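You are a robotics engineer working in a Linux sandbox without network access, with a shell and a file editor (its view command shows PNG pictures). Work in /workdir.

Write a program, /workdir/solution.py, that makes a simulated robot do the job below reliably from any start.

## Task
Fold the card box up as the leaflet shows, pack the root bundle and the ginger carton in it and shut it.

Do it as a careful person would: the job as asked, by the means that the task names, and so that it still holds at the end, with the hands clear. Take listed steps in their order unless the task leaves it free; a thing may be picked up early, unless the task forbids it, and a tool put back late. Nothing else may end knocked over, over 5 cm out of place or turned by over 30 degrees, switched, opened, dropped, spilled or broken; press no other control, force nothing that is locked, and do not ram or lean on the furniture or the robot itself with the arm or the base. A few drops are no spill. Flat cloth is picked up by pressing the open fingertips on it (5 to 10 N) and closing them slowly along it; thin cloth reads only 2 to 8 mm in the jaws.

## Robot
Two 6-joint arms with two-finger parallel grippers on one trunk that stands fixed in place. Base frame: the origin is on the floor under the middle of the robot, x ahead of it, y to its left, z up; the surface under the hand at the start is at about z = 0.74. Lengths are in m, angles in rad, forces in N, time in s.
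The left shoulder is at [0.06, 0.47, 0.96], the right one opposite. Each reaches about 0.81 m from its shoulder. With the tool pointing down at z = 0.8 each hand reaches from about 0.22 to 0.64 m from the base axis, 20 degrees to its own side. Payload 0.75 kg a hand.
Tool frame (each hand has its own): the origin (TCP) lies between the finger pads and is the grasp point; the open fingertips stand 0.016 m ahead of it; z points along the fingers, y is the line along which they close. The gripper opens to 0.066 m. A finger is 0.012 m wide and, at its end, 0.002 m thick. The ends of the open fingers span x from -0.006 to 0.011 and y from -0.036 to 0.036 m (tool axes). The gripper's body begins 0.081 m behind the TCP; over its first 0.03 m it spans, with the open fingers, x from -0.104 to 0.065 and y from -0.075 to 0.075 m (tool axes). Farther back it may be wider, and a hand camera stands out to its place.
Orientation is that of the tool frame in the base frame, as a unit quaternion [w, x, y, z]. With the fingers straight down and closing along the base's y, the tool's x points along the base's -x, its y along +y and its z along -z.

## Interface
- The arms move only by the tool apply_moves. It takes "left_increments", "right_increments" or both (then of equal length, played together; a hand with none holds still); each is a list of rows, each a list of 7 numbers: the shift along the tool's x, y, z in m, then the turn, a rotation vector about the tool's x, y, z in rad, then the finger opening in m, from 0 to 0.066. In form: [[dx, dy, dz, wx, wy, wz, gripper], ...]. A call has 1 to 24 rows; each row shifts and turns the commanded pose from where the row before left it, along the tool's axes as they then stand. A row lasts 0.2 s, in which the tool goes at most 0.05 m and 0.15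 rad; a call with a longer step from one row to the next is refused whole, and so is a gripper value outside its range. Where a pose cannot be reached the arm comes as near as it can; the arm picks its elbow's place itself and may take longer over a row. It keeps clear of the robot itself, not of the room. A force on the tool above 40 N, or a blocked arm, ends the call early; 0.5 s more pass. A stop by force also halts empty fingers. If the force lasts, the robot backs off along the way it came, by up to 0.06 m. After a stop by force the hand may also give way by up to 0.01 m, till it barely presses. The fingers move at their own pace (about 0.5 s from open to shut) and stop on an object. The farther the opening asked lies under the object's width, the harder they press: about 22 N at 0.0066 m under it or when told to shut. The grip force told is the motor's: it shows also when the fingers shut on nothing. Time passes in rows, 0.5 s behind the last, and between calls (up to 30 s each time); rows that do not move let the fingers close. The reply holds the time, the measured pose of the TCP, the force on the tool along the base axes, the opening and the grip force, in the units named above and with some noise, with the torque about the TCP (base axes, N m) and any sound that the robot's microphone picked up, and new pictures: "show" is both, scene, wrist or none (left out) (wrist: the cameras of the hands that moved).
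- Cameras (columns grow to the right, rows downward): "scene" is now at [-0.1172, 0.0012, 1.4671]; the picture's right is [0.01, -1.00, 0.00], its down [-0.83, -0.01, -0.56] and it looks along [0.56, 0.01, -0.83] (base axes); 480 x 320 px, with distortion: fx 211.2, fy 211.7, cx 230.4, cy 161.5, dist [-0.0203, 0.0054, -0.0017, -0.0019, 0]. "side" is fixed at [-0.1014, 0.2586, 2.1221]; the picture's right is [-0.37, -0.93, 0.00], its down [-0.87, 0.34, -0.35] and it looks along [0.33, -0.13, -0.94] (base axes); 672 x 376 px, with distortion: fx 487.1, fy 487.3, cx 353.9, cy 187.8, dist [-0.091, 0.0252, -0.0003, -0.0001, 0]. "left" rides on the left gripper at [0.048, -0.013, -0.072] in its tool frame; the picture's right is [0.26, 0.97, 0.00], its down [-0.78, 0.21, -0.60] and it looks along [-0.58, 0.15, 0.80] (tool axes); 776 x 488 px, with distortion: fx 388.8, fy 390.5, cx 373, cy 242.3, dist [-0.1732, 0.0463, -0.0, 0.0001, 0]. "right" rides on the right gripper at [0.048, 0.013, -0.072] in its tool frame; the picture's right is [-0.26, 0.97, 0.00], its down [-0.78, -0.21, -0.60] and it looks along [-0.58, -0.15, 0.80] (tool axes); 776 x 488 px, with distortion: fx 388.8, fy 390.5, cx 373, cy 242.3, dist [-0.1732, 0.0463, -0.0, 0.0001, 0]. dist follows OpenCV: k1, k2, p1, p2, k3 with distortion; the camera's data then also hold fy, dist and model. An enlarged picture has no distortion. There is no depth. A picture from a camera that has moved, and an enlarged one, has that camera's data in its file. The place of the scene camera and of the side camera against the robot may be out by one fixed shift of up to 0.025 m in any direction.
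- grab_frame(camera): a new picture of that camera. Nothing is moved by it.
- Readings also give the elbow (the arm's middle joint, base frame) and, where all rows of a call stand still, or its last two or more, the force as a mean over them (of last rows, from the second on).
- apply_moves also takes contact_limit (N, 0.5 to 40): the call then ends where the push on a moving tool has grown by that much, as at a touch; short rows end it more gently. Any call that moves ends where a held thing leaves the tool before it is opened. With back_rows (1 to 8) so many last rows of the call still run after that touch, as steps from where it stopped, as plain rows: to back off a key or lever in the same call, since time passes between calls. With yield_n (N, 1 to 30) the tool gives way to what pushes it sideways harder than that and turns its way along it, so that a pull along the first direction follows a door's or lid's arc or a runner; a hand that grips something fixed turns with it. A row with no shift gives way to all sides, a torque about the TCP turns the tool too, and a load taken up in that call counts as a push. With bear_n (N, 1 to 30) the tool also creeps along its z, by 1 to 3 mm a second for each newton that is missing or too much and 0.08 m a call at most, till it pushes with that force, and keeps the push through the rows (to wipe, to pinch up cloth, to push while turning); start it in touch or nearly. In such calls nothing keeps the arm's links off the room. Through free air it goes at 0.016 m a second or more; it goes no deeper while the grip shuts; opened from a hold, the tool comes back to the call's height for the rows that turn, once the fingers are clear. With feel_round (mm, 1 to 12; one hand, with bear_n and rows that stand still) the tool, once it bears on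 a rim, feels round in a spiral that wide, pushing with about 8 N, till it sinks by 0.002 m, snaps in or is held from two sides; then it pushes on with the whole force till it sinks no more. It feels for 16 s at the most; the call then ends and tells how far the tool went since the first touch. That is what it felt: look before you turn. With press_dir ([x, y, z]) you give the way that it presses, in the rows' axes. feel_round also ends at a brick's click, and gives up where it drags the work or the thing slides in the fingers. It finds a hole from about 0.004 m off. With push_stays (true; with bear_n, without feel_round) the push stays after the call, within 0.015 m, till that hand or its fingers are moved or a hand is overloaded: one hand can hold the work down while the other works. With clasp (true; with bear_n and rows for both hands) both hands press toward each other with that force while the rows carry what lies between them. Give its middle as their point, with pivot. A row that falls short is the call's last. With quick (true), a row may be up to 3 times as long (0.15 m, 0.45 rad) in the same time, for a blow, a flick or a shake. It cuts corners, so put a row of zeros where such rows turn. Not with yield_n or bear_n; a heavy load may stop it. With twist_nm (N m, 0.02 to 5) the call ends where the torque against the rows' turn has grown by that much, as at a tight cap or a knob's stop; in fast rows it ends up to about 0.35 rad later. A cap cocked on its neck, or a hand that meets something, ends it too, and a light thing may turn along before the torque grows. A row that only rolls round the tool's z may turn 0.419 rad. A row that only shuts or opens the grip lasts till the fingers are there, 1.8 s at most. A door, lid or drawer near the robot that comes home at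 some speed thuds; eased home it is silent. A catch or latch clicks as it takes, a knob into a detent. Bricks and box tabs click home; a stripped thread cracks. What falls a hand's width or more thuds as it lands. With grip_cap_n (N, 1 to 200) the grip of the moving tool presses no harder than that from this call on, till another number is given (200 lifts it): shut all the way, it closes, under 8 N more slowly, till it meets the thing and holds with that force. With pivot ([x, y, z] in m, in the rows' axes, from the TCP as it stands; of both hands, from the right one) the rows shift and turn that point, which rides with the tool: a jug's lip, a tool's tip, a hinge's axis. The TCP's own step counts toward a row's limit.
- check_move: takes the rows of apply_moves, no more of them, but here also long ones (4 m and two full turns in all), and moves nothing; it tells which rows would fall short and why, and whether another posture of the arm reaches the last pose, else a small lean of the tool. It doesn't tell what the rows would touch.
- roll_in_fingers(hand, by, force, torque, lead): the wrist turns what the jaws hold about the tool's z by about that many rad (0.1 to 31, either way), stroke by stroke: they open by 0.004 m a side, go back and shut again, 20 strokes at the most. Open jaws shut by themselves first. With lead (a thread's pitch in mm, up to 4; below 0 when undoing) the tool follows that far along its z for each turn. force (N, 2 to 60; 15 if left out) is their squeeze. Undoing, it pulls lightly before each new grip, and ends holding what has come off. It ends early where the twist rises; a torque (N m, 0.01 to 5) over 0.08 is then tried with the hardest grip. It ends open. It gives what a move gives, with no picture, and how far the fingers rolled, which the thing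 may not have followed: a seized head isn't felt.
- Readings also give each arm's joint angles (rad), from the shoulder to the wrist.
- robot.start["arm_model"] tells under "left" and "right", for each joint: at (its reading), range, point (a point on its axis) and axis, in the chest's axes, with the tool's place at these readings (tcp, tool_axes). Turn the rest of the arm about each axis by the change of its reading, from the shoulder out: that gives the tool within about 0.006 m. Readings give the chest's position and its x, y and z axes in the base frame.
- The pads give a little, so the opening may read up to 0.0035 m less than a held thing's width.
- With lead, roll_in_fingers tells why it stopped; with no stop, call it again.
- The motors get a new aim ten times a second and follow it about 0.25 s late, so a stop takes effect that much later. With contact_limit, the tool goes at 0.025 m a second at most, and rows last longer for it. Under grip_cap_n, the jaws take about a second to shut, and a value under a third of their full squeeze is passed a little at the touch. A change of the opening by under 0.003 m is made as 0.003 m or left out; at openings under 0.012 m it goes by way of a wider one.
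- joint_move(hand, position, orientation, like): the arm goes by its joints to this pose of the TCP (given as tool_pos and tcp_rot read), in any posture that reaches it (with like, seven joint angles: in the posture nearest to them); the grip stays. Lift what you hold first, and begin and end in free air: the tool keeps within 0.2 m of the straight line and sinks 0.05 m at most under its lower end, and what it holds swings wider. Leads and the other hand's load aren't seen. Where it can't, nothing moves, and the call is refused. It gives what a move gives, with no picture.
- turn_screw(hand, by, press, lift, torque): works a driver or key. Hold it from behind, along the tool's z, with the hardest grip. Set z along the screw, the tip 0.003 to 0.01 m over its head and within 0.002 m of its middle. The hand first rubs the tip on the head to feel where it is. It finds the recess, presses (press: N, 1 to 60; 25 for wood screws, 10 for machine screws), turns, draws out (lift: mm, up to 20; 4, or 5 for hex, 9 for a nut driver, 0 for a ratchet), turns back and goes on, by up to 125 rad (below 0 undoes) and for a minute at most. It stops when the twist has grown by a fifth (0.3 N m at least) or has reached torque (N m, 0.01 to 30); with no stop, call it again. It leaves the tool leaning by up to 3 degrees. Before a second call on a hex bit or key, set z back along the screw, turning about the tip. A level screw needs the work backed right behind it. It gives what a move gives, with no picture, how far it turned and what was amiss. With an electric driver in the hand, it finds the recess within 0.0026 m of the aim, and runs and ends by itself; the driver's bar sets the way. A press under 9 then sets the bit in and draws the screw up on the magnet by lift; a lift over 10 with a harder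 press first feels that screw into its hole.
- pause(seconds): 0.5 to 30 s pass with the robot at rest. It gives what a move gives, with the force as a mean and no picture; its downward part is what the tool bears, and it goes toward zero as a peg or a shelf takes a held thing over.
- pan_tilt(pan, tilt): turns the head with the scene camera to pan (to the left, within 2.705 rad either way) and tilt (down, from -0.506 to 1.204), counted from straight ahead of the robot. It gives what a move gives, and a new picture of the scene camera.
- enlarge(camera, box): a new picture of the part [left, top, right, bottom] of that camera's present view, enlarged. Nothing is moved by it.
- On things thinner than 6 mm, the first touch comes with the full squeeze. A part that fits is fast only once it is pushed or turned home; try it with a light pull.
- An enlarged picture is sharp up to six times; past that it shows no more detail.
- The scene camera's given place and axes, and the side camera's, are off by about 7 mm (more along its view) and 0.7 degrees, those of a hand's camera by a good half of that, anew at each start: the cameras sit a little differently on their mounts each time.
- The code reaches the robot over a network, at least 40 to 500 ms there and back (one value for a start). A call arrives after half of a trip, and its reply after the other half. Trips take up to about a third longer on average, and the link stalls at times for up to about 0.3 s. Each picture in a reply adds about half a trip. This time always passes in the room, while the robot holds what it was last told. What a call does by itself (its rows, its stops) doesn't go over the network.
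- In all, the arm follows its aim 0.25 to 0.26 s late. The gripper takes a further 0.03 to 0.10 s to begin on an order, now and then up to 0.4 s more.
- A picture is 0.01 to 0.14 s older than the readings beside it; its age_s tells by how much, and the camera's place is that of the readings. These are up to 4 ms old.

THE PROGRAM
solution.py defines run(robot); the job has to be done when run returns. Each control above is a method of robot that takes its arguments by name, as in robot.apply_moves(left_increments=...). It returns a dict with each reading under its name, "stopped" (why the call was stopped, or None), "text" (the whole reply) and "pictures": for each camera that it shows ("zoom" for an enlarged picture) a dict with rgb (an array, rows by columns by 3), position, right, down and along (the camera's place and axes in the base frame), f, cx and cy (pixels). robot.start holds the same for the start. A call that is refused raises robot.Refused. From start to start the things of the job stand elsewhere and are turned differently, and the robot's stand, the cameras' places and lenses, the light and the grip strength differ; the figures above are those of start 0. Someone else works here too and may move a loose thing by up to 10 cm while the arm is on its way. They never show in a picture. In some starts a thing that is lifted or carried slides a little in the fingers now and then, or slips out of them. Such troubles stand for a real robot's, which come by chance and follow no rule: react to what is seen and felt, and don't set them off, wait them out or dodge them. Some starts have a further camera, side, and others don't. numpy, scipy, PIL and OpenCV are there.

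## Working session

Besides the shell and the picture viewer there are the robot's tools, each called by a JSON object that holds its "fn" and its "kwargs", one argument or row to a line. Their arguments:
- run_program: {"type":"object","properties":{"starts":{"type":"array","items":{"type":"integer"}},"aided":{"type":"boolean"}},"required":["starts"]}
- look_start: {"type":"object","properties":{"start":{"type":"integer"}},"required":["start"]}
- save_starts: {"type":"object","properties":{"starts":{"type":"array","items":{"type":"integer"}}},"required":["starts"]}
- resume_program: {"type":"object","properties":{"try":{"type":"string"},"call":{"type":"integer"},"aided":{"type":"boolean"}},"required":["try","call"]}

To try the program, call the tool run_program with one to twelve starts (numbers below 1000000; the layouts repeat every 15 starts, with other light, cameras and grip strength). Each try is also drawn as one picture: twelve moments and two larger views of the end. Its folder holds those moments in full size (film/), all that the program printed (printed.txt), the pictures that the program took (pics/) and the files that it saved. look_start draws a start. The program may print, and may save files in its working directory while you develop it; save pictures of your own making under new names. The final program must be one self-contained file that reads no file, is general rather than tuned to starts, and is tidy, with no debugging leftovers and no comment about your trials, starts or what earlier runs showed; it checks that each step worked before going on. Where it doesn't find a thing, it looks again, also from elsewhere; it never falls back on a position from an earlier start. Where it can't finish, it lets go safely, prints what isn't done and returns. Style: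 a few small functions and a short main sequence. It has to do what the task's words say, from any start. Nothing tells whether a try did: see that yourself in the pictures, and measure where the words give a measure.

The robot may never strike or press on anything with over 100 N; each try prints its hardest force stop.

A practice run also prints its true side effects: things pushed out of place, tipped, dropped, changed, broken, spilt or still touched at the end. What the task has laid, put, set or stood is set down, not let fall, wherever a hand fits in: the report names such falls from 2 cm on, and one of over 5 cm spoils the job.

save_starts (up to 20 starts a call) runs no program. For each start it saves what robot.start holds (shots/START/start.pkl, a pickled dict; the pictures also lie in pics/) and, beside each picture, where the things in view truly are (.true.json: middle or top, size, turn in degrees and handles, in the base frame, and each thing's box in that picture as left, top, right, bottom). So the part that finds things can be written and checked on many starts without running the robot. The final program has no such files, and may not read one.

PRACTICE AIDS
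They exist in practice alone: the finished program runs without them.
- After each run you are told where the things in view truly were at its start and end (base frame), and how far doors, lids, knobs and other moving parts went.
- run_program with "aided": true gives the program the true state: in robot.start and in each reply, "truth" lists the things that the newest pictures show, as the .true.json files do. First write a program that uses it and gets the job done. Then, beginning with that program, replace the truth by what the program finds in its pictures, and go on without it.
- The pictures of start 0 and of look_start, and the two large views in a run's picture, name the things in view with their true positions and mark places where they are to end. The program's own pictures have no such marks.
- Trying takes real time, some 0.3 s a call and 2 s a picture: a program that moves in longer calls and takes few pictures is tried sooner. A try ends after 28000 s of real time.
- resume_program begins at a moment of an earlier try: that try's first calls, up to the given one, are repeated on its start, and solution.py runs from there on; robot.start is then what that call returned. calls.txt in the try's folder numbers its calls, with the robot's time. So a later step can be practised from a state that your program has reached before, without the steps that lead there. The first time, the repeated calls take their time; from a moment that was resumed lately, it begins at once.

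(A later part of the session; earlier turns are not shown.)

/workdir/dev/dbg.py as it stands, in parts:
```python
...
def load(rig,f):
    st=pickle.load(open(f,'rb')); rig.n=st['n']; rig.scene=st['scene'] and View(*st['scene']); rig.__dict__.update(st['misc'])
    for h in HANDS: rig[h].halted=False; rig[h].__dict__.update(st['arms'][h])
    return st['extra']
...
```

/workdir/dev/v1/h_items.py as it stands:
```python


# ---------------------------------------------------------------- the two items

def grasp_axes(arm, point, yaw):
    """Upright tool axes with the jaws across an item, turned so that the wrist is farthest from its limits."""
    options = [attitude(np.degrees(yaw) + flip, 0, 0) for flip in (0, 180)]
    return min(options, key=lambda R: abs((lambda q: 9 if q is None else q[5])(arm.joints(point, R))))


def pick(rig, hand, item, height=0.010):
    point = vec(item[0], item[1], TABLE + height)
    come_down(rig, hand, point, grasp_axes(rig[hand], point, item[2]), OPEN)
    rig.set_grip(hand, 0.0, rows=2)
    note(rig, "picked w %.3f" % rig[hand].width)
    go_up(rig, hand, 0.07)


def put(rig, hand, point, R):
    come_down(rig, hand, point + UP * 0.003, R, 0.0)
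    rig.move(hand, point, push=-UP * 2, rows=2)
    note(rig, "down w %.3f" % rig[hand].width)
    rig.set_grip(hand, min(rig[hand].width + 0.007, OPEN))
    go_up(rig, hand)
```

```bash
cd /workdir/dev; cat g_fold.py h_front.py
```

```text
# ---------------------------------------------------------------- folding moves

HAND_AT = {"+": "right", "-": "left"}
SIGN = {"+": 1, "-": -1}
TIP_BEYOND = 0.0018         # from the point that the arm aims to the very end of a finger


def other(hand):
    return HANDS[1 - HANDS.index(hand)]


def across(box, hand, tilt, roll=0):
    """Tool axes of a hand that points across the box from its own side; with roll 90 its camera faces the lid."""
    return attitude(np.degrees(box.pose[2]) + 90 - 90 * SIDE[hand], tilt, roll * SIDE[hand])


def fan(out, up, angle):
    """Along a panel that is folded by an angle, and the normal of its inner face."""
    c, s = np.cos(np.radians(angle)), np.sin(np.radians(angle))
    return c * out + s * up, c * up - s * out


def by_finger(end, R, way, opening):
    """The aim that puts the end of one finger at a point; that finger lies this way from the other."""
    return end - R[:, 2] * TIP_BEYOND - R[:, 1] * np.sign(R[:, 1] @ way) * opening / 2


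def press_on(rig, hand, point, R, box=None, force=12):
    """Hold the card down with the closed fingertips."""
    point = point + UP * low_corner(R)
    come_down(rig, hand, point + UP * 0.005, R, 0.0, box)
    rig.move(hand, point, push=-UP * force, rows=3)


def pinch(rig, hand):
    """Shut the fingers on a single card."""
    rig.set_grip(hand, 0.0, rows=3)
    if not 0.0006 < rig[hand].width < 0.006:
        raise Failed("the %s hand has not got hold of the card" % hand)


def nip_up(rig, hand, box, panel, along, width, R, stages=((12, 12), (18, 8), (26, 0)), cap=10):
    """Open a gap under a flat flap: one finger stands on its neighbour, the other nips its edge and lifts it."""
    point, out, up, axis = box.crease(panel)
    point = point + axis * along
    inner = point + out * (width - 0.0625) + up * CARD / 2

    def pose(angle, opening=None):
        reach = point + fan(out, up, angle)[0] * width - fan(out, up, angle)[1] * CARD / 2 - inner
        tilt = turn(axis * np.arctan2(reach @ up, reach @ out))
        return inner + tilt @ (out * (opening or np.linalg.norm(reach)) / 2 + up * low_corner(R)), tilt @ R

    tip, tilted = pose(0.4, OPEN)
    come_down(rig, hand, tip + up * 0.006, tilted, OPEN, box)
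    rig.move(hand, tip, push=-up * 12, rows=4)
    rig.follow({hand: [(*pose(0.4), 0.046, -up * 12)] * 4}, grip_cap_n=cap)
    note(rig, "nipped", hand, box)
    angle = 0
    for goal, seconds in stages:
        rig.follow({hand: [(*pose(a), 0.046, -up * 12) for a in np.arange(angle + 2, goal + 1, 2)]})
        note(rig, "raised", hand, box)
        if rig[hand].width < 0.055:
            break
        angle = goal
        if seconds:
            wait(rig, seconds)
    rig.follow({hand: [(*pose(angle, OPEN), OPEN, -up * 3)] * 3}, grip_cap_n=200)
    rig.move(hand, rig[hand].aim[0] + up * 0.02 + out * 0.005, R)
    note(rig, "free")


class Scoop:
    """A hand that folds a flap from underneath, with its lower finger."""

    def __init__(self, rig, hand, box, panel, width, heading):
        self.rig, self.hand, self.box, self.width, self.heading = rig, hand, box, width, heading
        self.crease = box.crease(panel)

    def pose(self, angle, radius, force=0):
        point, out, up, _ = self.crease
        radial, normal = fan(out, up, angle)
        R = facing(self.box, self.heading, np.interp(angle, [30, 120], [55, 48]), 90 * SIDE[self.hand])
        end = point + radial * radius - normal * (CARD / 2 + 0.002 * (angle > 130))
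        return low_finger(end, R), R, OPEN, normal * force

    def into_gap(self):
        """Feel for the table, and slip into the small gap under a flap that has been nipped."""
        rig, hand, out = self.rig, self.hand, self.crease[1]
        tip, R = self.pose(0, self.width + 0.004)[:2]
        come_down(rig, hand, tip + UP * 0.005, R, OPEN)
        rig.move(hand, tip, push=-UP * 4, rows=4)
        note(rig, "touch", hand, self.box)
        tip[2] = rig[hand].pose()[0][2]
        rig.follow({hand: [(tip + UP * rise - out * way, R, OPEN, np.zeros(3)) for way, rise in
                           ((0, 0), (0.002, 0.0008), (0.004, 0.0014), (0.007, 0.002), (0.01, 0.003), (0.012, 0.005))]})
        note(rig, "under", hand, self.box)

    def under_lifted(self):
        """Go under a flap that the other hand has lifted off the table."""
        tip, R = self.pose(0, self.width + 0.016)[:2]
        come_down(self.rig, self.hand, tip + UP * 0.003, R, OPEN)
        self.rig.move(self.hand, self.pose(0, self.width - 0.011)[0] + UP * 0.002, rows=3)
        note(self.rig, "under", self.hand, self.box)

    def fold(self, angle, seconds):
        """Fold the flap over, keep it there for a while and let it come back."""
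        rig, hand, width = self.rig, self.hand, self.width
        rig.follow({hand: [self.pose(a, width - min(0.008 + a / 6000, 0.014), 2 + a / 40)
                           for a in np.linspace(12, angle, int(angle / 6))]})
        note(rig, "sweep", hand, self.box)
        wait(rig, seconds)
        rig.follow({hand: [self.pose(a, width - 0.012) for a in np.linspace(angle, 0.42 * angle, 9)[1:]]})
        rig.move(hand, rig[hand].aim[0] + self.crease[1] * 0.015)
        note(rig, "free")


def fold_ear(rig, hand, box, ear, angle, seconds):
    """Pinch an ear from above, turn it about its crease well past square, and bring it back."""
    s, end, axes = SIGN[ear[-1]], (1 if ear.startswith("back") else -1), box.frame("base")[0]
    point, out, inward = box.at(s * 77.6, end * 73.2, 34), axes[:, 1] * end, axes[:, 0] * -s

    def pose(angle, opening=0.0):
        radial = fan(out, inward, angle)[0]
        return point + radial * 0.036, attitude(np.degrees(np.arctan2(radial[1], radial[0])), 14, 0), opening, np.zeros(3)

    start = box.angles[ear]
    come_down(rig, hand, *pose(start, 0.03)[:3])
    pinch(rig, hand)
    note(rig, "pinched", hand, box)
    rig.follow({hand: [pose(t) for t in np.arange(start + 7, angle + 1, 7)] + [pose(angle)]})
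    note(rig, "ear", hand, box)
    wait(rig, seconds)
    rig.follow({hand: [pose(t) for t in np.linspace(angle, 90, 9)[1:]]})
    rig.set_grip(hand, 0.024)
    note(rig, "free")


# ---------------------------------------------------------------- carrying

def facing(box, degrees, tilt, roll=0):
    """Tool axes of a hand that points so many degrees to the left of the way from the front wall to the lid."""
    return attitude(np.degrees(box.pose[2]) + 90 + degrees, tilt, roll)


class Hold:
    """A hand that pinches a side wall of the box."""

    def __init__(self, rig, hand, box, side, along, R):
        self.rig, self.hand, self.box, self.pitch = rig, hand, box, 0.0
        come_down(rig, hand, box.at(SIGN[side] * 100.6, along, 0, "side" + side), R, 0.034, box)
        pinch(rig, hand)
        note(rig, "pinched", hand, box)

    def bring(self, goal):
        """Slide the box to a pose, and see that it has come along."""
        for _ in range(3):
            if near(self.box.pose, goal, 0.008, 3):
                return self
            self.carry(goal)
            found = look(self.rig, self.box)
            if not found or self.rig[self.hand].width < 0.0006:
                break
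            self.box.pose = found.pose
        raise Failed("the box has slipped in the fingers")

    def carry(self, pose=None, pitch=0.0):
        """Slide the box to a pose, and tip it over its front edge (or, below 0, its back edge) by so many degrees."""
        start, arm = np.r_[self.box.pose, self.pitch], self.rig[self.hand]
        change = np.r_[self.box.pose if pose is None else pose, pitch] - start
        change[2] = wrap(change[2])
        frames = []
        for t in np.linspace(0, 1, int(np.linalg.norm(change / [0.012, 0.012, 0.06, 2])) + 3):
            x, y, yaw, pitch = start + change * t
            frames.append((about(2, yaw) @ about(0, np.radians(pitch)), vec(x, y, TABLE + 0.0767 * abs(np.sin(np.radians(pitch))))))
        point, R = frames[0][0].T @ (arm.aim[0] - frames[0][1]), frames[0][0].T @ arm.aim[1]
        self.rig.follow({self.hand: [(origin + axes @ point, axes @ R, 0.0, np.zeros(3)) for axes, origin in frames[1:]]})
        self.box.pose, self.pitch = (start + change)[:3], (start + change)[3]
        note(self.rig, "carried", self.hand, self.box)

    def let_go(self):
        if self.pitch:
            self.carry()
        self.rig.set_grip(self.hand, 0.03)
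        go_up(self.rig, self.hand)


def low_finger(end, R, opening=OPEN):
    """The aim that puts the end of the lower finger at a point, but not into the table."""
    return by_finger(vec(end[0], end[1], max(end[2], TABLE + 0.002 * abs(R[2, 1]))), R, -UP, opening)


def front_bent(box, front, over):
    """The box with its front wall raised, and the inner wall bent over from it by so many degrees."""
    top = np.interp(over, [0, 20, 100, 180], [0, 11, 85, 90])
    return box.bent({"front": front, "top": top, "inner": over - top})


def raise_front(rig, hand, box):
    """With the lower finger, stand the front wall up and bend the inner wall over till it lies level."""
    path = []
    for t in np.linspace(0, 4, 33):
        front, over, spot, tilt, opening, force = (np.interp(t, range(5), values) for values in (
            [0, 45, 88, 89, 83], [0, 15, 22, 60, 92], [-168, -164, -163, -160, -156], [48, 46, 44, 40, 35],
            [0.032, 0.032, 0.032, 0.026, 0.016], [1, 1, 1, 3, 5]))
        bent, R = front_bent(box, front, over), facing(box, 0, tilt, 90 * SIDE[hand])
        path.append((low_finger(bent.at(0, spot, -1.5, "inner"), R, opening), R, opening,
                     bent.frame("inner")[0][:, 2] * force))
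    for part in np.array_split(np.arange(len(path)), 4):
        rig.follow({hand: [path[i] for i in part]})
        note(rig, "front", hand, box)


def roll_over(rig, hand, box):
    """Fold the inner wall down with the far finger, while the near one backs the front wall."""
    R, ahead = facing(box, 0, 0, 90 * SIDE[hand]), box.frame("base")[0][:, 1]
    path = []
    for over in np.r_[[92] * 6, np.linspace(92, 156, 13)]:
        bent = front_bent(box, np.interp(over, [92, 130, 156], [83, 86, 89]), over)
        end = bent.at(0, np.interp(over, [92, 130, 156], [-169, -168, -173]), -1.5, "inner")
        back = bent.at(0, -76.7 - (end[2] - TABLE) * 1000, -1.5 - np.interp(over, [135, 156], [9, 1]), "front")
        opening = min((end - back) @ ahead, 0.016 + 0.006 * len(path))
        path.append((by_finger(end, R, ahead, opening), R, opening, -UP * np.interp(over, [92, 105, 135, 156], [4, 6, 5, 2])))
    path = rig[hand].line(*path[0], rows=8) + path[1:]
    rig.follow({hand: path[:-6]})
    for first in (-6, -3):
        note(rig, "roll", hand, box)
        if rig[hand].pose()[0][2] > path[first - 1][0][2] + 0.008:
            raise Failed("the inner wall does not go down")
        with contextlib.suppress(Slipped):
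            rig.follow({hand: path[first:][:3]})
    note(rig, "roll", hand, box)
    for _ in range(6):
        rig.set_grip(hand, 0.0, rows=3)
        note(rig, "squeezed", hand, box)
        if rig[hand].width < 0.0095:
            break
        rig.set_grip(hand, rig[hand].width + 0.004)
        note(rig, "opened", hand, box)
    rig.set_grip(hand, 0.0, rows=3, grip_cap_n=7)
    tip = rig[hand].pose()[0]
    for force in (16, 21, 26):
        with contextlib.suppress(Slipped):
            rig.move(hand, tip - UP * 0.004, push=-UP * force, rows=3)
        note(rig, "seat", hand, box)
        if rig.clicks >= 2:
            break
    with contextlib.suppress(Slipped):
        rig.move(hand, rig[hand].pose()[0], rows=2)
    rig.set_grip(hand, 0.03, grip_cap_n=200)
    go_up(rig, hand)
```

```bash
cd /workdir/dev; cat h_items.py h_lid.py h_steps.py
```

```text
# ---------------------------------------------------------------- the two items

ITEM_GRIP = 0.010           # height of the fingertips over an item's foot
PLACES_IN_BOX = {"left": 31, "right": -31}


def hand_for(item):
    return "left" if item[1] > 0 else "right"


def grasp_axes(arm, point, yaw):
    """Tool axes with the jaws across an item: as upright as the reach allows, and clear of the leaflet."""
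    x, y, _ = point - shoulder(arm.hand)
    lean = turn(unit(vec(y, -x, 0)) * np.clip((np.hypot(x, y) - 0.55) * 6, 0, 0.7))

    def cost(R):
        q = arm.joints(point, R)
        return (99 if q is None else abs(q[5])) + 9 * (not room_for(point, R))

    return min((lean @ attitude(np.degrees(yaw) + flip, 0, 0) for flip in (0, 180)), key=cost)


def find_items(rig, box, count):
    """Poses of so many items on the table."""
    park(rig)
    items = []
    for view in overviews(rig):
        for item in search_items(view, box, vec(0.4, 0)):
            if all(np.linalg.norm((item - known)[:2]) > 0.06 for known in items):
                items.append(item)
        if len(items) >= count:
            break
    return items[:count]


def take(rig, box, item):
    """Look at an item from close by, and pick it up where it lies then."""
    hand = hand_for(item)
    point = vec(item[0], item[1], TABLE + ITEM_GRIP)
    R = grasp_axes(rig[hand], point, item[2])
    rig.travel(hand, point + UP * 0.11 + R[:, 0] * 0.04, R, OPEN)
    seen = search_items(hand_view(rig, hand)[0], box, item, cell=0.002)
    seen = [pose for pose in seen if np.linalg.norm((pose - item)[:2]) < 0.03]
    note(rig, "item %s seen %s" % (item, seen))
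    if not seen:
        raise Failed("the item is no longer where it was")
    point[:2] = seen[0][:2]
    come_down(rig, hand, point, grasp_axes(rig[hand], point, seen[0][2]), OPEN)
    rig.set_grip(hand, 0.0, rows=3)
    check_item(rig, hand)
    return hand


def check_item(rig, hand):
    note(rig, "item w %.3f" % rig[hand].width)
    if not 0.04 < rig[hand].width < 0.056:
        raise Failed("the item is not in the %s hand" % hand)


def carry_item(rig, hand, route):
    """Carry what the hand holds along some poses, and set it down at the last. It is never let go in the air."""
    try:
        for tip, R in route[:-1]:
            rig.move(hand, tip, R, step=0.02)
            check_item(rig, hand)
    except Failed:
        if rig[hand].width > 0.04:
            tip, R = rig[hand].pose()
            rig.follow({hand: rig[hand].line(vec(tip[0], tip[1], TABLE + ITEM_GRIP), R, step=0.005)}, contact_limit=12)
        raise
    rig.move(hand, *route[-1], push=-UP * 2, step=0.012)
    check_item(rig, hand)
    rig.set_grip(hand, rig[hand].width + 0.008)
    go_up(rig, hand)


def out_of_the_way(item):
    return abs(item[1]) > 0.42 and item[0] > 0.26


def set_aside(rig, box, item, others):
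    """Put an item where the folding has no need of the table."""
    hand = take(rig, box, item)
    tip, R = rig[hand].aim
    spots = [vec(0.34, y * SIDE[hand], tip[2]) for y in (0.49, 0.61)]
    spot = max(spots, key=lambda spot: min([0.12] + [np.linalg.norm((spot - other)[:2]) for other in others]))
    swing = np.subtract(*(np.arctan2(*(p - shoulder(hand))[1::-1]) for p in (spot, tip)))
    lift = UP * (0.03 if any(hand_for(other) == hand for other in others) else 0.013)
    carry_item(rig, hand, [(tip + lift, R), (spot + lift, about(2, swing) @ R), (spot, about(2, swing) @ R)])


def clear_table(rig, box):
    """Move both items out to the sides."""
    for _ in range(7):
        items = sorted(find_items(rig, box, 2), key=lambda item: (out_of_the_way(item), -abs(item[1])))
        if len(items) < 2:
            raise Failed("only %d of the two items can be seen" % len(items))
        if out_of_the_way(items[0]):
            return
        attempt(rig, set_aside, box, items[0], items[1:])
    raise Failed("the items could not be put aside")


def put_in(rig, box, item, free):
    """Lay an item into a free half of the box."""
    hand = take(rig, box, item)
    tip, R = rig[hand].aim
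    place = box.at(PLACES_IN_BOX[hand if hand in free else free[0]], 4, 1.5) + UP * ITEM_GRIP
    beside, along = box.at(150 * SIDE[hand], 0, 22), facing(box, 180, 0)
    carry_item(rig, hand, [(tip + UP * 0.013, R), (beside, along), (beside + UP * 0.045, along),
                           (place + UP * 0.056, along), (place, along)])


def packed(rig, box):
    """The halves of the box in which a label is seen from above."""
    rig.travel("left", *look_pose(rig["left"], box.at(0, -15, 22), -90, 0, 0, 0.3), OPEN)
    view = hand_view(rig, "left")[0]
    park(rig)
    labels = view.things_and_labels()[1]
    shares = {half: sample(labels, view.project(placed(box.pose, LABEL + vec(x, 4, 3) / 1000))).mean()
              for half, x in PLACES_IN_BOX.items()}
    note(rig, "labels %s" % shares)
    return [half for half in shares if shares[half] > 0.3]


def pack(rig, box):
    """Put both items into the box."""
    free = list(HANDS)
    for _ in range(7):
        survey(rig, box)
        if not near(box.pose, PACKING, 0.02, 6):
            attempt(rig, turn_lid_to_robot, box, PACKING)
            continue
        items = find_items(rig, box, len(free))
        if not items:
            break
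        attempt(rig, put_in, box, items[0], free)
        park(rig)
        free = sorted(set(HANDS) - set(packed(rig, box)))
        if not free:
            return
    raise Failed("%d of the two items did not get into the box" % len(free))


# ---------------------------------------------------------------- the lid

def raise_back(rig, hand, box, seconds=15):
    """With the lower finger behind the lid, stand the back wall up and begin the lid's own crease."""
    def pose(t, force):
        back, lid = (np.interp(t, range(4), values) for values in ([3, 45, 89, 90], [0, 8, 10, 36]))
        bent, R = box.bent({"back": back, "lid": lid}), facing(box, 180, np.interp(t, [0, 2], [55, 52]), 90 * SIDE[hand])
        return low_finger(bent.at(0, 254, -1.5, "lid"), R), R, OPEN, bent.frame("lid")[0][:, 2] * force

    for first in range(3):
        rig.follow({hand: [pose(t, 1.5) for t in first + np.linspace(0, 1, 9)[1:]]})
        note(rig, "back", hand, box)
    wait(rig, seconds)
    rig.follow({hand: [pose(t, 0) for t in np.linspace(3, 1, 13)[1:]]})
    rig.move(hand, rig[hand].aim[0] + box.frame("base")[0][:, 1] * 0.04)


def tuck_wings(rig, box):
    """The flat backs of the closed fingers press both wings in by their free edges, and take the lid along."""
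    def pose(hand, back, lid, pressed, away):
        s = "+" if hand == "left" else "-"
        wing = box.angles["wing" + s] + pressed * (96 - box.angles["wing" + s])
        R, out = facing(box, 180, 61), box.frame("base")[0][:, 0] * SIGN[s]
        R = turn(np.cross(out, R[:, 2]) * np.radians(28)) @ R
        edge = box.bent({"back": back, "lid": lid, "wing" + s: wing}).at(SIGN[s] * 112.3, 234, -1.5, "wing" + s)
        return edge + out * away + R[:, 2] * 0.011 + R[:, 1] * np.sign(R[:, 1] @ out) * 0.0075, R, 0.0, np.zeros(3)

    back, lid = box.angles["back"], box.angles["lid"]
    stages = [(back, lid, 0, 0.03), (back, lid, 0, 0.002), (back + 3, lid + 2, 1, 0), (75, max(lid, 28), 1, 0),
              (88, max(lid, 36), 1, 0), (90, 48, 1, 0), (90, 60, 1, 0)]
    for hand in HANDS:
        tip, R = pose(hand, *stages[0])[:2]
        rig.set_grip(hand, 0.0)
        rig.jump(hand, tip + vec(0.04, 0.1 * SIDE[hand], 0.04), R, near=vec(0, 0, 0, 1, -1, 0))
    confirm(rig, box)
    rig.follow({hand: rig[hand].line(pose(hand, *stages[0])[0], step=0.03) for hand in HANDS})
    for a, b in zip(stages, stages[1:]):
        rig.follow({hand: [pose(hand, *stage) for stage in np.linspace(a, b, 9)[1:]] for hand in HANDS})
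        for hand in HANDS: note(rig, "tuck", hand, box)
    rig.follow({hand: rig[hand].line(rig[hand].aim[0] + vec(0, 0.06 * SIDE[hand], 0.03), rows=5) for hand in HANDS})


def press_lid(rig, box):
    """Push the lid down. Where its flap stalls on the front wall, draw the lid back a little to let it in."""
    hand, R, back = "right", facing(box, -120, 25), box.frame("base")[0][:, 1]

    def pose(angle, force=0, drawn=0):
        point = box.bent({"lid": angle}).at(0, 240, -1.5, "lid")
        return point + UP * low_corner(R) + back * drawn, R, 0.0, -UP * force

    come_down(rig, hand, pose(box.angles["lid"] - 4)[0], R, 0.0, box)
    rig.follow({hand: [pose(angle) for angle in np.linspace(min(box.angles["lid"], 78), 80, 10)]})
    note(rig, "lid", hand, box)
    if rig[hand].pose()[0][2] > pose(77)[0][2]:
        rig.follow({hand: [pose(77, 0, drawn) for drawn in np.linspace(0, 0.014, 8)] + [pose(82, 0, 0.012)] * 3})
        note(rig, "drawn", hand, box)
        if rig[hand].pose()[0][2] > pose(78)[0][2]:
            raise Failed("the lid's flap does not go in")
    rig.follow({hand: [pose(angle) for angle in np.linspace(82, 91, 6)] + [pose(91, 2)] * 2})
    note(rig, "lid", hand, box)
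    wait(rig, 10)


# ---------------------------------------------------------------- the leaflet's steps

FOR_FRONT, FOR_WINGS = vec(0.36, 0.06, np.pi), vec(0.485, 0.0, np.pi / 2)
FOR_FLAP, FOR_BACK = vec(0.35, 0.17, np.pi), vec(0.36, 0.09, np.pi)
PACKING, SHUTTING = vec(0.36, 0.0, np.pi / 2), vec(0.43, 0.0, np.pi / 2)


def keep_lid_away(rig, box):
    """Bring the box back to where its sides and ears are folded, should it have left that place."""
    if near(box.pose, LID_AWAY, 0.02, 7):
        return
    s = max("+-", key=lambda s: box.angles["side" + s])
    if box.angles["side" + s] < 60:
        return place_blank(rig, box)
    Hold(rig, HAND_AT[s], box, s, 0, facing(box, 180, 8)).bring(LID_AWAY).let_go()
    survey(rig, box)


def side_up(rig, box, s):
    hand, side = HAND_AT[s], "side" + s
    keep_lid_away(rig, box)
    if box.angles[side] < 20:
        nip_up(rig, hand, box, side, SIGN[s] * 0.045, 0.048, across(box, hand, 0, 90))
        survey(rig, box)
    watch(box, side)
    press_on(rig, other(hand), box.at(-SIGN[s] * 5, 0, 1.5), across(box, other(hand), 27, 90), box)
    scoop = Scoop(rig, hand, box, side, 0.048, -90 * SIDE[hand])
    scoop.into_gap()
    scoop.fold(143, 28)


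def ear_in(rig, box, end, s):
    hand, k = HAND_AT[s], SIGN[s]
    keep_lid_away(rig, box)
    watch(box, end + " ear" + s, "side" + s)
    if end == "back":
        press_on(rig, other(hand), box.at(-k * 15, -68, 1.5), facing(box, -k * 110, 19, k * 120), box)
        fold_ear(rig, hand, box, "back ear" + s, 154, 18)
    else:
        press_on(rig, other(hand), box.at(-k * 40, 118, 1.5), facing(box, -k * 90, 27, k * 90), box)
        fold_ear(rig, hand, box, "front ear" + s, 152, 3)


def front_over(rig, box):
    watch(box, "side+")
    hold = Hold(rig, "right", box, "+", 0, facing(box, 180, 13)).bring(FOR_FRONT)
    hold.carry(pitch=-4)
    R = facing(box, 0, 48, 90)
    come_down(rig, "left", low_finger(box.at(0, -192, -1.5), R, 0.032) + UP * 0.002, R, 0.032)
    rig.move("left", low_finger(box.at(0, -168, -1.5), R, 0.032) + UP * 0.001)
    hold.let_go()
    watch(box, "inner", "front")
    press_on(rig, "right", box.at(3, 18, 1.5), facing(box, 155, 23, -30))
    rig.clicks = 0
    raise_front(rig, "left", box)
    park(rig, ["right"])
    roll_over(rig, "left", box)


def tabs_home(rig, box):
    """Press on the top of the front wall till both tabs have clicked."""
    for x in (0, 40, -40):
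        if rig.clicks < 2:
            press_on(rig, "left", box.at(x, -73, 49.5), facing(box, 0, 20, 90), box, force=10)
            wait(rig, 1)
            go_up(rig, "left")


def wing_up(rig, box, s):
    holder, k = HAND_AT[s], SIGN[s]
    watch(box, "side" + "+-"[s == "+"], "wing" + s)
    hold = Hold(rig, holder, box, "+-"[s == "+"], 30, facing(box, 180, 12)).bring(FOR_WINGS)
    hold.carry(pitch=5)
    scoop = Scoop(rig, other(holder), box, "wing" + s, 0.0403, 90 * k)
    scoop.under_lifted()
    hold.let_go()
    press_on(rig, holder, box.at(0, 205, 1.5), facing(box, -90 * k, 27, 90 * SIDE[holder]))
    scoop.fold(112, 2)


def flap_up(rig, box):
    watch(box, "side+", "flap")
    hold = Hold(rig, "left", box, "+", 30, facing(box, 180, 12)).bring(FOR_FLAP)
    hold.carry(pitch=5)
    scoop = Scoop(rig, "right", box, "flap", 0.0397, 180)
    scoop.under_lifted()
    hold.let_go()
    press_on(rig, "left", box.at(0, 160, 1.5), facing(box, 0, 20, 120))
    scoop.fold(162, 22)


def back_up(rig, box):
    watch(box, "side+")
    hold = Hold(rig, "left", box, "+", 28, facing(box, 180, 8)).bring(FOR_BACK)
    hold.carry(pitch=4.5)
    Scoop(rig, "right", box, "flap", 0.0, 180).under_lifted()
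    hold.let_go()
    press_on(rig, "left", box.at(76.6, -30, 48), facing(box, 0, 38, 90))
    raise_back(rig, "right", box)


def turn_lid_to_robot(rig, box, goal):
    watch(box, "side+")
    Hold(rig, "left", box, "+", -10, facing(box, 180, 0)).bring(goal).let_go()
    watch(box)


def wings_in(rig, box):
    if not near(box.pose, SHUTTING, 0.02, 5):
        turn_lid_to_robot(rig, box, SHUTTING)
        survey(rig, box, {panel: box.angles[panel] for panel in ("wing+", "wing-")})
    watch(None)
    tuck_wings(rig, box)


def fold(rig, box, hoped, least, action, *arguments):
    """Do a step, and do it again, till the camera shows its first crease folded by at least so many degrees."""
    crease = next(iter(hoped))
    for _ in range(4):
        attempt(rig, action, box, *arguments)
        survey(rig, box, hoped)
        if box.angles[crease] >= least:
            return
        print("The %s stands at only %.0f degrees." % (crease, box.angles[crease]))
    raise Failed("the %s does not stay folded" % crease)


def sides_up(rig, box):
    for s in "+-":
        fold(rig, box, {"side" + s: 87, "front ear" + s: -8, "back ear" + s: -8}, 80, side_up, s)


def ears_in(rig, box):
    for end, hoped, least in (("back", 90, 84), ("front", 84, 74)):
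        for s in "+-":
            fold(rig, box, {end + " ear" + s: hoped}, least, ear_in, end, s)


def front_wall(rig, box):
    fold(rig, box, {"front": 90, "top": 82, "inner": 98}, 82, front_over)
    attempt(rig, tabs_home, box)
    survey(rig, box)


def wings_and_flap(rig, box):
    for s in "-+":
        fold(rig, box, {"wing" + s: 55}, 40, wing_up, s)
    fold(rig, box, {"flap": 102}, 90, flap_up)


def back_wall(rig, box):
    fold(rig, box, {"back": 46, "lid": 18}, 35, back_up)


def shut(rig, box):
    fold(rig, box, {"back": 90, "lid": 60, "wing+": 88, "wing-": 88}, 80, wings_in)
    fold(rig, box, {"lid": 91}, 86, press_lid)


STEPS = [("find the box", calibrate), ("put the two items aside", clear_table), ("lay the flat box ready", place_blank),
         ("fold the sides up", sides_up), ("fold the ears in", ears_in), ("roll the front wall over", front_wall),
         ("fold the lid's wings and flap", wings_and_flap), ("fold the back wall up", back_wall),
         ("pack the root bundle and the ginger carton", pack), ("shut the lid", shut)]


def run(robot):
    rig, box = Rig(robot), Box(np.zeros(3))
    for number, (_, step) in enumerate(STEPS):
        try:
            park(rig)
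            step(rig, box)
        except Failed as trouble:
            withdraw(rig)
            attempt(rig, go_aside, HANDS)
            print("Stopped, because %s. Not done: %s." % (trouble, "; ".join(name for name, _ in STEPS[number:])))
            return
    print("The box is folded, packed and shut.")
```

```bash
cd /workdir/dev; cat dbg.py dry.py d1.py lib.py mont.py; nproc; free -g
```

```text
import pickle, os, sys
np.set_printoptions(precision=4, suppress=True, linewidth=170)
def ncalls(rig): return getattr(rig,'n',0)
_call=Rig.call
def _counted(self,control,**a):
    self.n=ncalls(self)+1; r=_call(self,control,**a)
    for t in r.get('truth',[]):
        tr=self.__dict__.setdefault('tr',dict(angles={}))
        if t['name']=='card box': tr['pose']=vec(*t['centre'][:2],np.radians(t['yaw']))
        if t['name'][9:] in NAMES: tr['angles'][NAMES[t['name'][9:]]]=t['now']
    if r.get('stopped'): print('   STOPPED',self.n,r['stopped'][:150])
    for l in r['text'].split('\n'):
        if not l.startswith(('left','right','time_s','chest','head','stops so far','stopped')) and 'f, cx and cy' not in l and l.strip() not in ('','taken'): print('   TEXT',self.n,l[:260])
    return r
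Rig.call=_counted
def save(rig,name,**extra):
    st=dict(arms={h:a.__dict__ for h,a in rig.arms.items()},extra=extra,n=ncalls(rig),scene=rig.scene and (rig.scene.picture,rig.scene.position,rig.scene.axes),misc={k:getattr(rig,k) for k in ('clicks','tr','off') if hasattr(rig,k)})
    pickle.dump(st,open(name+'.pkl','wb')); print('CHECKPOINT',name,'call',ncalls(rig))
def load(rig,f):
    st=pickle.load(open(f,'rb')); rig.n=st['n']; rig.scene=st['scene'] and View(*st['scene']); rig.__dict__.update(st['misc'])
    for h in HANDS: rig[h].halted=False; rig[h].__dict__.update(st['arms'][h])
    return st['extra']
def short(n): return ''.join(w[0] for w in n[9:].split()) if n[9:]!='lid' else 'lid'
def truth(rig,tag='',cam='scene'):
    r=rig.call('grab_frame',camera=cam); T=r.get('truth',[])
    print(tag,'#%d'%ncalls(rig),'t',r.get('time_s'),{short(t['name']):t['now'] for t in T if 'now' in t and abs(t['now'])>0.4},[(t['centre'],t['yaw'],t['tilt']) for t in T if t['name']=='card box'])
def snap(rig,P,m=0.12): zoom_on(rig,np.array([P]),m)
def ang(rig):
    T=rig.reply.get('truth',[])
    old=rig.__dict__.setdefault('old',{}); new={short(t['name']):t['now'] for t in T if 'now' in t and abs(t['now']-old.get(short(t['name']),0))>0.7}
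    old.update(new); return ' '.join('%s=%.0f'%kv for kv in new.items())
def watch(box,*skip): pass
def note(rig,tag='',h=None,box=None):
    s=''
    if h:
        a=rig[h]; e=(a.pose()[0]-a.aim[0])*1000; B=about(2,-box.pose[2])
        s='%s err %s F %s w %.1f'%(h[0],np.round(B@e,1),np.round(B@a.force),a.width*1000)
    print(tag,'#%d'%ncalls(rig),s,ang(rig))
NAMES={'right side':'side+','left side':'side-','right front ear':'front ear+','left front ear':'front ear-','right back ear':'back ear+','left back ear':'back ear-','front wall':'front','wall top':'top','inner wall':'inner','back wall':'back','lid':'lid','lid flap':'flap','right lid wing':'wing+','left lid wing':'wing-'}

HELP=True
_look=look; _zoom=zoom_on
def zoom_on(rig,*a):
    rig.last=_zoom(rig,*a); return rig.last
def look(rig,box,hoped=None):
    f=_look(rig,box,hoped); tr=getattr(rig,'tr',{}); v=rig.last; who=sys._getframe(1).f_code.co_name
    pickle.dump(dict(view=(v.picture,v.position,v.axes),pose=box.pose,angles=box.angles,hoped=hoped,tr=tr,who=who,off=getattr(rig,'off',0)),open('look%03d.pk'%ncalls(rig),'wb'))
    if 'pose' not in tr or 'truth' not in rig.reply:
        print('LOOK #%d'%ncalls(rig),who,f and (f.pose.round(3),{k:round(f.angles[k]) for k in hoped or {}})); return f
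    if not hasattr(rig,'off'): return f
    t=Box(tr['pose']+rig.off,{**box.angles,**{k:tr['angles'].get(k,(hoped or {})[k]) for k in hoped or {}}})
    ok=bool(f) and near(f.pose,t.pose,0.004,1.6) and all(abs(f.angles[k]-t.angles[k])<6 for k in hoped or {})
    if hoped or not ok: print('LOOK #%d'%ncalls(rig),who,'ok' if ok else 'BAD',t.pose.round(3),f and np.r_[(f.pose-t.pose)[:2]*1000,np.degrees(wrap(f.pose[2]-t.pose[2]))].round(1),' '.join('%s=%.0f(%s)'%(k,t.angles[k],f and round(f.angles[k])) for k in hoped or {}))
    return f if ok or not HELP else t
def wrapped(step):
    def go(rig,box):
        step(rig,box)
        if step is calibrate and hasattr(rig,'tr'):
            rig.off=np.r_[(box.pose-rig.tr['pose'])[:2],0]; print('OFF',rig.off*1000,np.degrees(wrap(box.pose[2]-rig.tr['pose'][2])))
        save(rig,step.__name__,pose=box.pose,angles=box.angles); print('  t',rig.reply.get('time_s'))
    return go
STEPS=[(n,wrapped(s)) for n,s in STEPS]; ORDER='calibrate clear_table place_blank sides_up ears_in front_wall wings_and_flap back_wall pack shut'.split()
def resumed(robot,folder,name,last='shut'):
    rig=Rig(robot); d=load(rig,'/workdir/runs/%s/%s.pkl'%(folder,name)); box=Box(d['pose'],d['angles'])
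    for n,s in STEPS[ORDER.index(name)+1:ORDER.index(last)+1]: park(rig); s(rig,box)
# offline dry run: python3 dry.py eN  -> reach / clearance report
import sys,glob,pickle
for f in sorted(glob.glob('/workdir/dev/[a-h]_*.py'))+['/workdir/dev/dbg.py']: exec(compile(open(f).read(),f,'exec'))
from scipy.spatial import cKDTree
def boxpts(x,y,d,st=6):
    g=np.stack(np.meshgrid(*[np.linspace(a,b,int((b-a)/st)+2) for a,b in (x,y,d)],indexing='ij'),-1)
    m=np.zeros(g.shape[:3],bool); m[[0,-1]]=m[:,[0,-1]]=m[:,:,[0,-1]]=True
    return g[m]
PARTS=dict(rail=boxpts((-22,22),(-75,75),(88,120)),cam=boxpts((30,72),(-34,34),(82,127)),brk=boxpts((-112,-25),(-30,30),(108,160)),body=boxpts((-30,30),(-35,35),(97,230)))
def cloud(h,q,e,w):
    p,R=true_tcp(h,q,e); tip=p+R[:,2]*TIP; out={}
    for s in (1,-1):
        out['f%+d'%s]=np.array([(x,s*y,d) for d in np.arange(0,89,4) for y in np.linspace(w*500+d*.14,w*500+2+d*.424,4) for x in np.linspace(-1,1,5)*min(6+d*.344,30)])
    out.update(PARTS); out={k:(v*[1,1,-1]/1000)@R.T+tip for k,v in out.items()}
    el,wr=chain(h,q+e[:6])[:2]; a=unit(wr-el); u=unit(np.cross(a,UP)); v=np.cross(a,u)
    out['fore']=np.array([el+(wr-el)*t+0.035*(np.cos(k)*u+np.sin(k)*v) for t in np.linspace(0,1.05,20) for k in np.arange(0,6.28,.5)])
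    return out
def panelpts(n):
    P=np.float32(PANELS[n][3]); lo,hi=P.min(0),P.max(0)
    return np.array([(x,y,0) for x in np.linspace(lo[0],hi[0],int((hi[0]-lo[0])/3)+2) for y in np.linspace(lo[1],hi[1],int((hi[1]-lo[1])/3)+2) if cv2.pointPolygonTest(P,(x,y),True)>-0.1])/1000
PP={n:panelpts(n) for n in PANELS}
DRY=dict(box=None,tag='',verbose=True)
def clearance(rig):
    C={h:cloud(h,rig[h].q,rig[h].errors,rig[h].width) for h in HANDS}; r={}
    A=[(k,v) for k,v in C['right'].items()]; lab=np.concatenate([[k]*len(v) for k,v in A]); T=cKDTree(np.vstack([v for k,v in A]))
    for k,v in C['left'].items():
        d,i=T.query(v,distance_upper_bound=0.04); j=d.argmin()
        if d[j]<0.02: r['L%s-R%s'%(k,lab[i[j]])]=d[j]
    b=DRY['box']; BP={}
    if b is not None:
        for n in PANELS:
            R,p=b.frame(n); v=PP[n]@R.T+p
            if v[:,2].max()>TABLE+0.008: BP[n]=cKDTree(v)
    for h in HANDS:
        for k,v in C[h].items():
            if k[0]!='f' or k=='fore':
                if v[:,2].min()-TABLE<0.012: r[h[0]+k+'-table']=v[:,2].min()-TABLE
            d=np.maximum(v[:,0]-0.176,v[:,2]-0.833).min()
            if d<0.015: r[h[0]+k+'-slab']=d
            d=np.maximum(0.52-v[:,0],np.maximum(0.16-v[:,1],v[:,2]-1.01)).min()
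            if d<0.01: r[h[0]+k+'-leaf']=d
            for n,T in BP.items():
                d=T.query(v,distance_upper_bound=0.02)[0].min()-0.0015
                if d<(0.002 if k[:2] in('f+','f-') else 0.008) and not (n in DRY.get('skip',()) and k[:2] in('f+','f-')): r[h[0]+k+'-'+n]=d
        q=rig[h].q; m=np.minimum(q-JOINT_RANGE[:,0],JOINT_RANGE[:,1]-q)
        if m.min()<0.12: r[h[0]+'q%d'%(m.argmin()+1)]=m.min()/10
        sp=np.linalg.norm(chain(h,q)[1]-shoulder(h))
        if sp>0.585: r[h[0]+'span']=0.6039-sp
        if abs(q[4])<0.25: r[h[0]+'q5sing']=abs(q[4])/10
    return r
def report(kind,rs):
    m={}
    for r in rs:
        for k,v in r.items(): m[k]=min(m.get(k,1),v)
    if m and DRY['verbose']: print('   %s %s:'%(kind,'<'.join(sys._getframe(i).f_code.co_name for i in (2,3,4))),' '.join('%s=%.0f'%(k,v*1000) for k,v in m.items()))
def _jump(self,hand,tip,R,near=None):
    arm=self[hand]; q=arm.joints(np.array(tip),R,near)
    if q is None: raise Failed('jump %s %s'%(hand,tip))
    q0=arm.q.copy(); rs=[]
    for t in np.linspace(0,1,10)[1:]: arm.q=q0+(q-q0)*t; rs.append(clearance(self))
    arm.aim=(np.array(tip,float),R); arm.push=np.zeros(3); arm.halted=False; report('jump '+hand[0],rs)
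def _follow(self,paths,**o):
    n=max(map(len,paths.values())); rs=[]
    for i in range(n):
        for h,path in paths.items():
            tip,R,g,push=path[min(i,len(path)-1)]; a=self[h]; q=a.joints(tip,R,a.q)
            if q is None: raise Failed('reach %s %s'%(h,tip))
            if np.abs(q-a.q).max()>0.6: print('   JOINT JUMP',h,np.round(q-a.q,2))
            a.q=q; a.aim=(tip,R); a.grip=g; a.push=push
            a.width=max(g,0.002) if 'grip_cap_n' not in o else a.width
        if i%2==0 or i==n-1: rs.append(clearance(self))
    report('move '+''.join(h[0] for h in paths),rs); return True
def _sg(self,h,g,rows=1,**o): self[h].grip=g; self[h].width=g
import collections
Rig.old=collections.defaultdict(lambda:90)
Rig.set_grip=_sg; Rig.jump=_jump; Rig.follow=_follow
Rig.call=lambda self,c,**a: dict(text='',stopped=None,truth=[])
def truth(*a,**k): pass
def snap(*a,**k): pass
def save(*a,**k): pass
def note(rig,tag='',*a,**k): None
def look(rig,box,hoped=None): return box.bent(hoped or {})
def pinch(rig,h): rig[h].width=0.002; rig[h].grip=0
def check_item(rig,h): rig[h].width=0.048
def tb(*a,**k): pass
def zoom(rig,h,P,half=0):
    pos,ax=camera_pose(h,rig[h].q,rig[h].errors); d=(P-pos)@ax; DRY.setdefault("z",0) or print("cam",pos,"px",d[:2]/d[2]*390,"dist",d[2]); DRY["z"]=1
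def watch(box,*skip): DRY['box']=box; DRY['skip']=skip
class Rb: start=pickle.load(open('/workdir/shots/0/start.pkl','rb'))
if __name__=='__main__':
    exec(open('/workdir/dev/%s.py'%sys.argv[1]).read()); run(Rb())
def run(robot):
    rig=Rig(robot); box=Box(vec(0.40,0,np.radians(-164))); park(rig)
    place_blank(rig,box); box.pose=LID_AWAY.copy()
    for st in (sides_up,ears_in,front_wall,wings_and_flap,back_wall):
        print('==',st.__name__); st(rig,box)
    print('== pack'); turn_lid_to_robot(rig,box,PACKING); park(rig)
    global hand_view, search_items
    hand_view=lambda *a:(0,0); search_items=lambda v,b,it,**k:[it]
    for it in (vec(0.34,0.49,1.2),vec(0.34,-0.49,2.2)): put_in(rig,box,it,list(HANDS)); park(rig)
    rig.travel("left", *look_pose(rig["left"], box.at(0, -15, 22), -90, 0, 0, 0.3), OPEN); park(rig)
    print('== shut'); shut(rig,box)
    print('== over')
    for aside in (0.05, 0.35):
        for hand in HANDS:
            rig.travel(hand, *look_pose(rig[hand], vec(0.4, aside * SIDE[hand], TABLE), -70 * SIDE[hand], 0, 0, 0.42), OPEN); park(rig)
    watch(None)
    for it in (vec(0.49,0.33,0.9),vec(0.59,-0.37,1.0),vec(0.4,0.12,2.9),vec(0.55,-0.1,1.9)): print(it); set_aside(rig,box,it,[]); park(rig)
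import glob,json,pickle,time,sys
for f in sorted(glob.glob('/workdir/dev/[a-h]_*.py')): exec(compile(open(f).read(),f,'exec'))
np.set_printoptions(precision=4, suppress=True, linewidth=170)
def pic(f):
    d=json.load(open(f[:-4]+'.json')); d['rgb']=cv2.imread(f)[...,::-1].copy(); return d
def drawn(view,box,scale=2):
    im=cv2.resize(view.rgb[...,::-1].copy(),None,fx=scale,fy=scale,interpolation=cv2.INTER_CUBIC); e=Edges(view,box)
    for p,t in zip(e.pixels,e.on_table): cv2.circle(im,tuple(np.int32(((p+.5)*scale-.5)*8)),8,(0,0,255) if t else (0,255,0),-1,shift=3)
    return im
import sys,glob,cv2,numpy as np
run=glob.glob(f'/workdir/runs/{int(sys.argv[1]):03d}_*')[0]
pat=sys.argv[2] if len(sys.argv)>2 else 'zoom'
cols=int(sys.argv[3]) if len(sys.argv)>3 else 3
w=int(sys.argv[4]) if len(sys.argv)>4 else 480
sl=eval('slice(%s)'%sys.argv[5]) if len(sys.argv)>5 else slice(None)
fs=sorted(f for f in glob.glob(run+'/pics/*.png') if any(p in f.split('/')[-1] for p in pat.split(',')) and not f.split('/')[-1].startswith('000'))[sl]
I=[]
for f in fs:
    im=cv2.imread(f); im=np.clip(255*(im/255.)**0.8,0,255).astype(np.uint8)
    im=cv2.resize(im,(w,int(w/1.6)),interpolation=cv2.INTER_AREA); cv2.putText(im,f.split('/')[-1][:3],(3,16),0,0.55,(0,255,255),2); I.append(im)
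while len(I)%cols: I.append(I[0]*0)
cv2.imwrite('/tmp/a.png',np.vstack([np.hstack(I[i:i+cols]) for i in range(0,len(I),cols)]))
2
               total        used        free      shared  buff/cache   available
Mem:               3           0           3           0           0           3
Swap:              0           0           0
```

```bash
cd /workdir; python3 - <<'E'
import json,glob
for s in range(15):
    out={}
    for f in glob.glob(f'shots/{s}/pics/*.true.json'):
        d=json.load(open(f)); 
        L=d if isinstance(d,list) else d.get('things',d)
        for t in L:
            if 'centre' in t and 'now' not in t: out[t['name']]=(t['centre'][:2],t.get('yaw'))
    print(s,out)
E
ls runs | tail -5; cat runs/045*/calls.txt | tail -3
```

```text
0 {'card box': ([0.341, -0.045], -34.0), 'root bundle': ([0.417, 0.337], -37.0), 'ginger carton': ([0.377, -0.328], -145.0)}
1 {'card box': ([0.344, -0.172], -18.0), 'root bundle': ([0.353, 0.226], -121.0), 'ginger carton': ([0.346, -0.404], 20.0)}
2 {'card box': ([0.499, 0.013], 9.0), 'root bundle': ([0.47, 0.422], -89.0), 'ginger carton': ([0.331, -0.305], 144.0)}
3 {'card box': ([0.312, -0.005], -72.0), 'root bundle': ([0.394, 0.244], -130.0), 'ginger carton': ([0.518, -0.225], 176.0)}
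4 {'card box': ([0.39, -0.046], 149.0), 'root bundle': ([0.448, 0.329], -25.0), 'ginger carton': ([0.389, -0.373], 39.0)}
5 {'card box': ([0.347, 0.075], -6.0), 'root bundle': ([0.424, 0.53], -148.0), 'ginger carton': ([0.361, -0.216], -127.0)}
6 {'card box': ([0.327, 0.07], -150.0), 'root bundle': ([0.342, 0.496], -3.0), 'ginger carton': ([0.462, -0.283], 165.0), 'box leaflet': ([0.643, 0.408], -93.0)}
7 {'card box': ([0.378, 0.09], -145.0), 'root bundle': ([0.434, 0.338], 115.0), 'ginger carton': ([0.38, -0.385], 174.0)}
8 {'card box': ([0.403, 0.006], -164.0), 'root bundle': ([0.356, 0.323], -51.0), 'ginger carton': ([0.389, -0.432], 77.0)}
9 {'card box': ([0.373, -0.105], -125.0), 'root bundle': ([0.403, 0.124], 165.0), 'ginger carton': ([0.374, -0.375], -88.0)}
10 {'card box': ([0.457, -0.029], -163.0), 'root bundle': ([0.342, 0.324], 21.0), 'ginger carton': ([0.592, -0.373], 58.0)}
11 {'card box': ([0.377, 0.064], 26.0), 'root bundle': ([0.38, 0.434], -105.0), 'ginger carton': ([0.513, -0.336], -149.0)}
12 {'card box': ([0.343, -0.003], -110.0), 'root bundle': ([0.362, 0.239], -68.0), 'ginger carton': ([0.372, -0.256], -83.0)}
13 {'card box': ([0.285, 0.094], -97.0), 'root bundle': ([0.488, 0.332], 52.0), 'ginger carton': ([0.369, -0.083], -7.0), 'box leaflet': ([0.706, 0.438], -90.0)}
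14 {'card box': ([0.401, 0.038], 8.0), 'root bundle': ([0.316, 0.432], -160.0), 'ginger carton': ([0.449, -0.339], -29.0), 'box leaflet': ([0.6, 0.38], -81.0)}
041_start8
042_start8
043_start8
044_start8
045_start8
453 1003.6 s enlarge
454 1034.2 s pause
455 1034.3 s grab_frame
```

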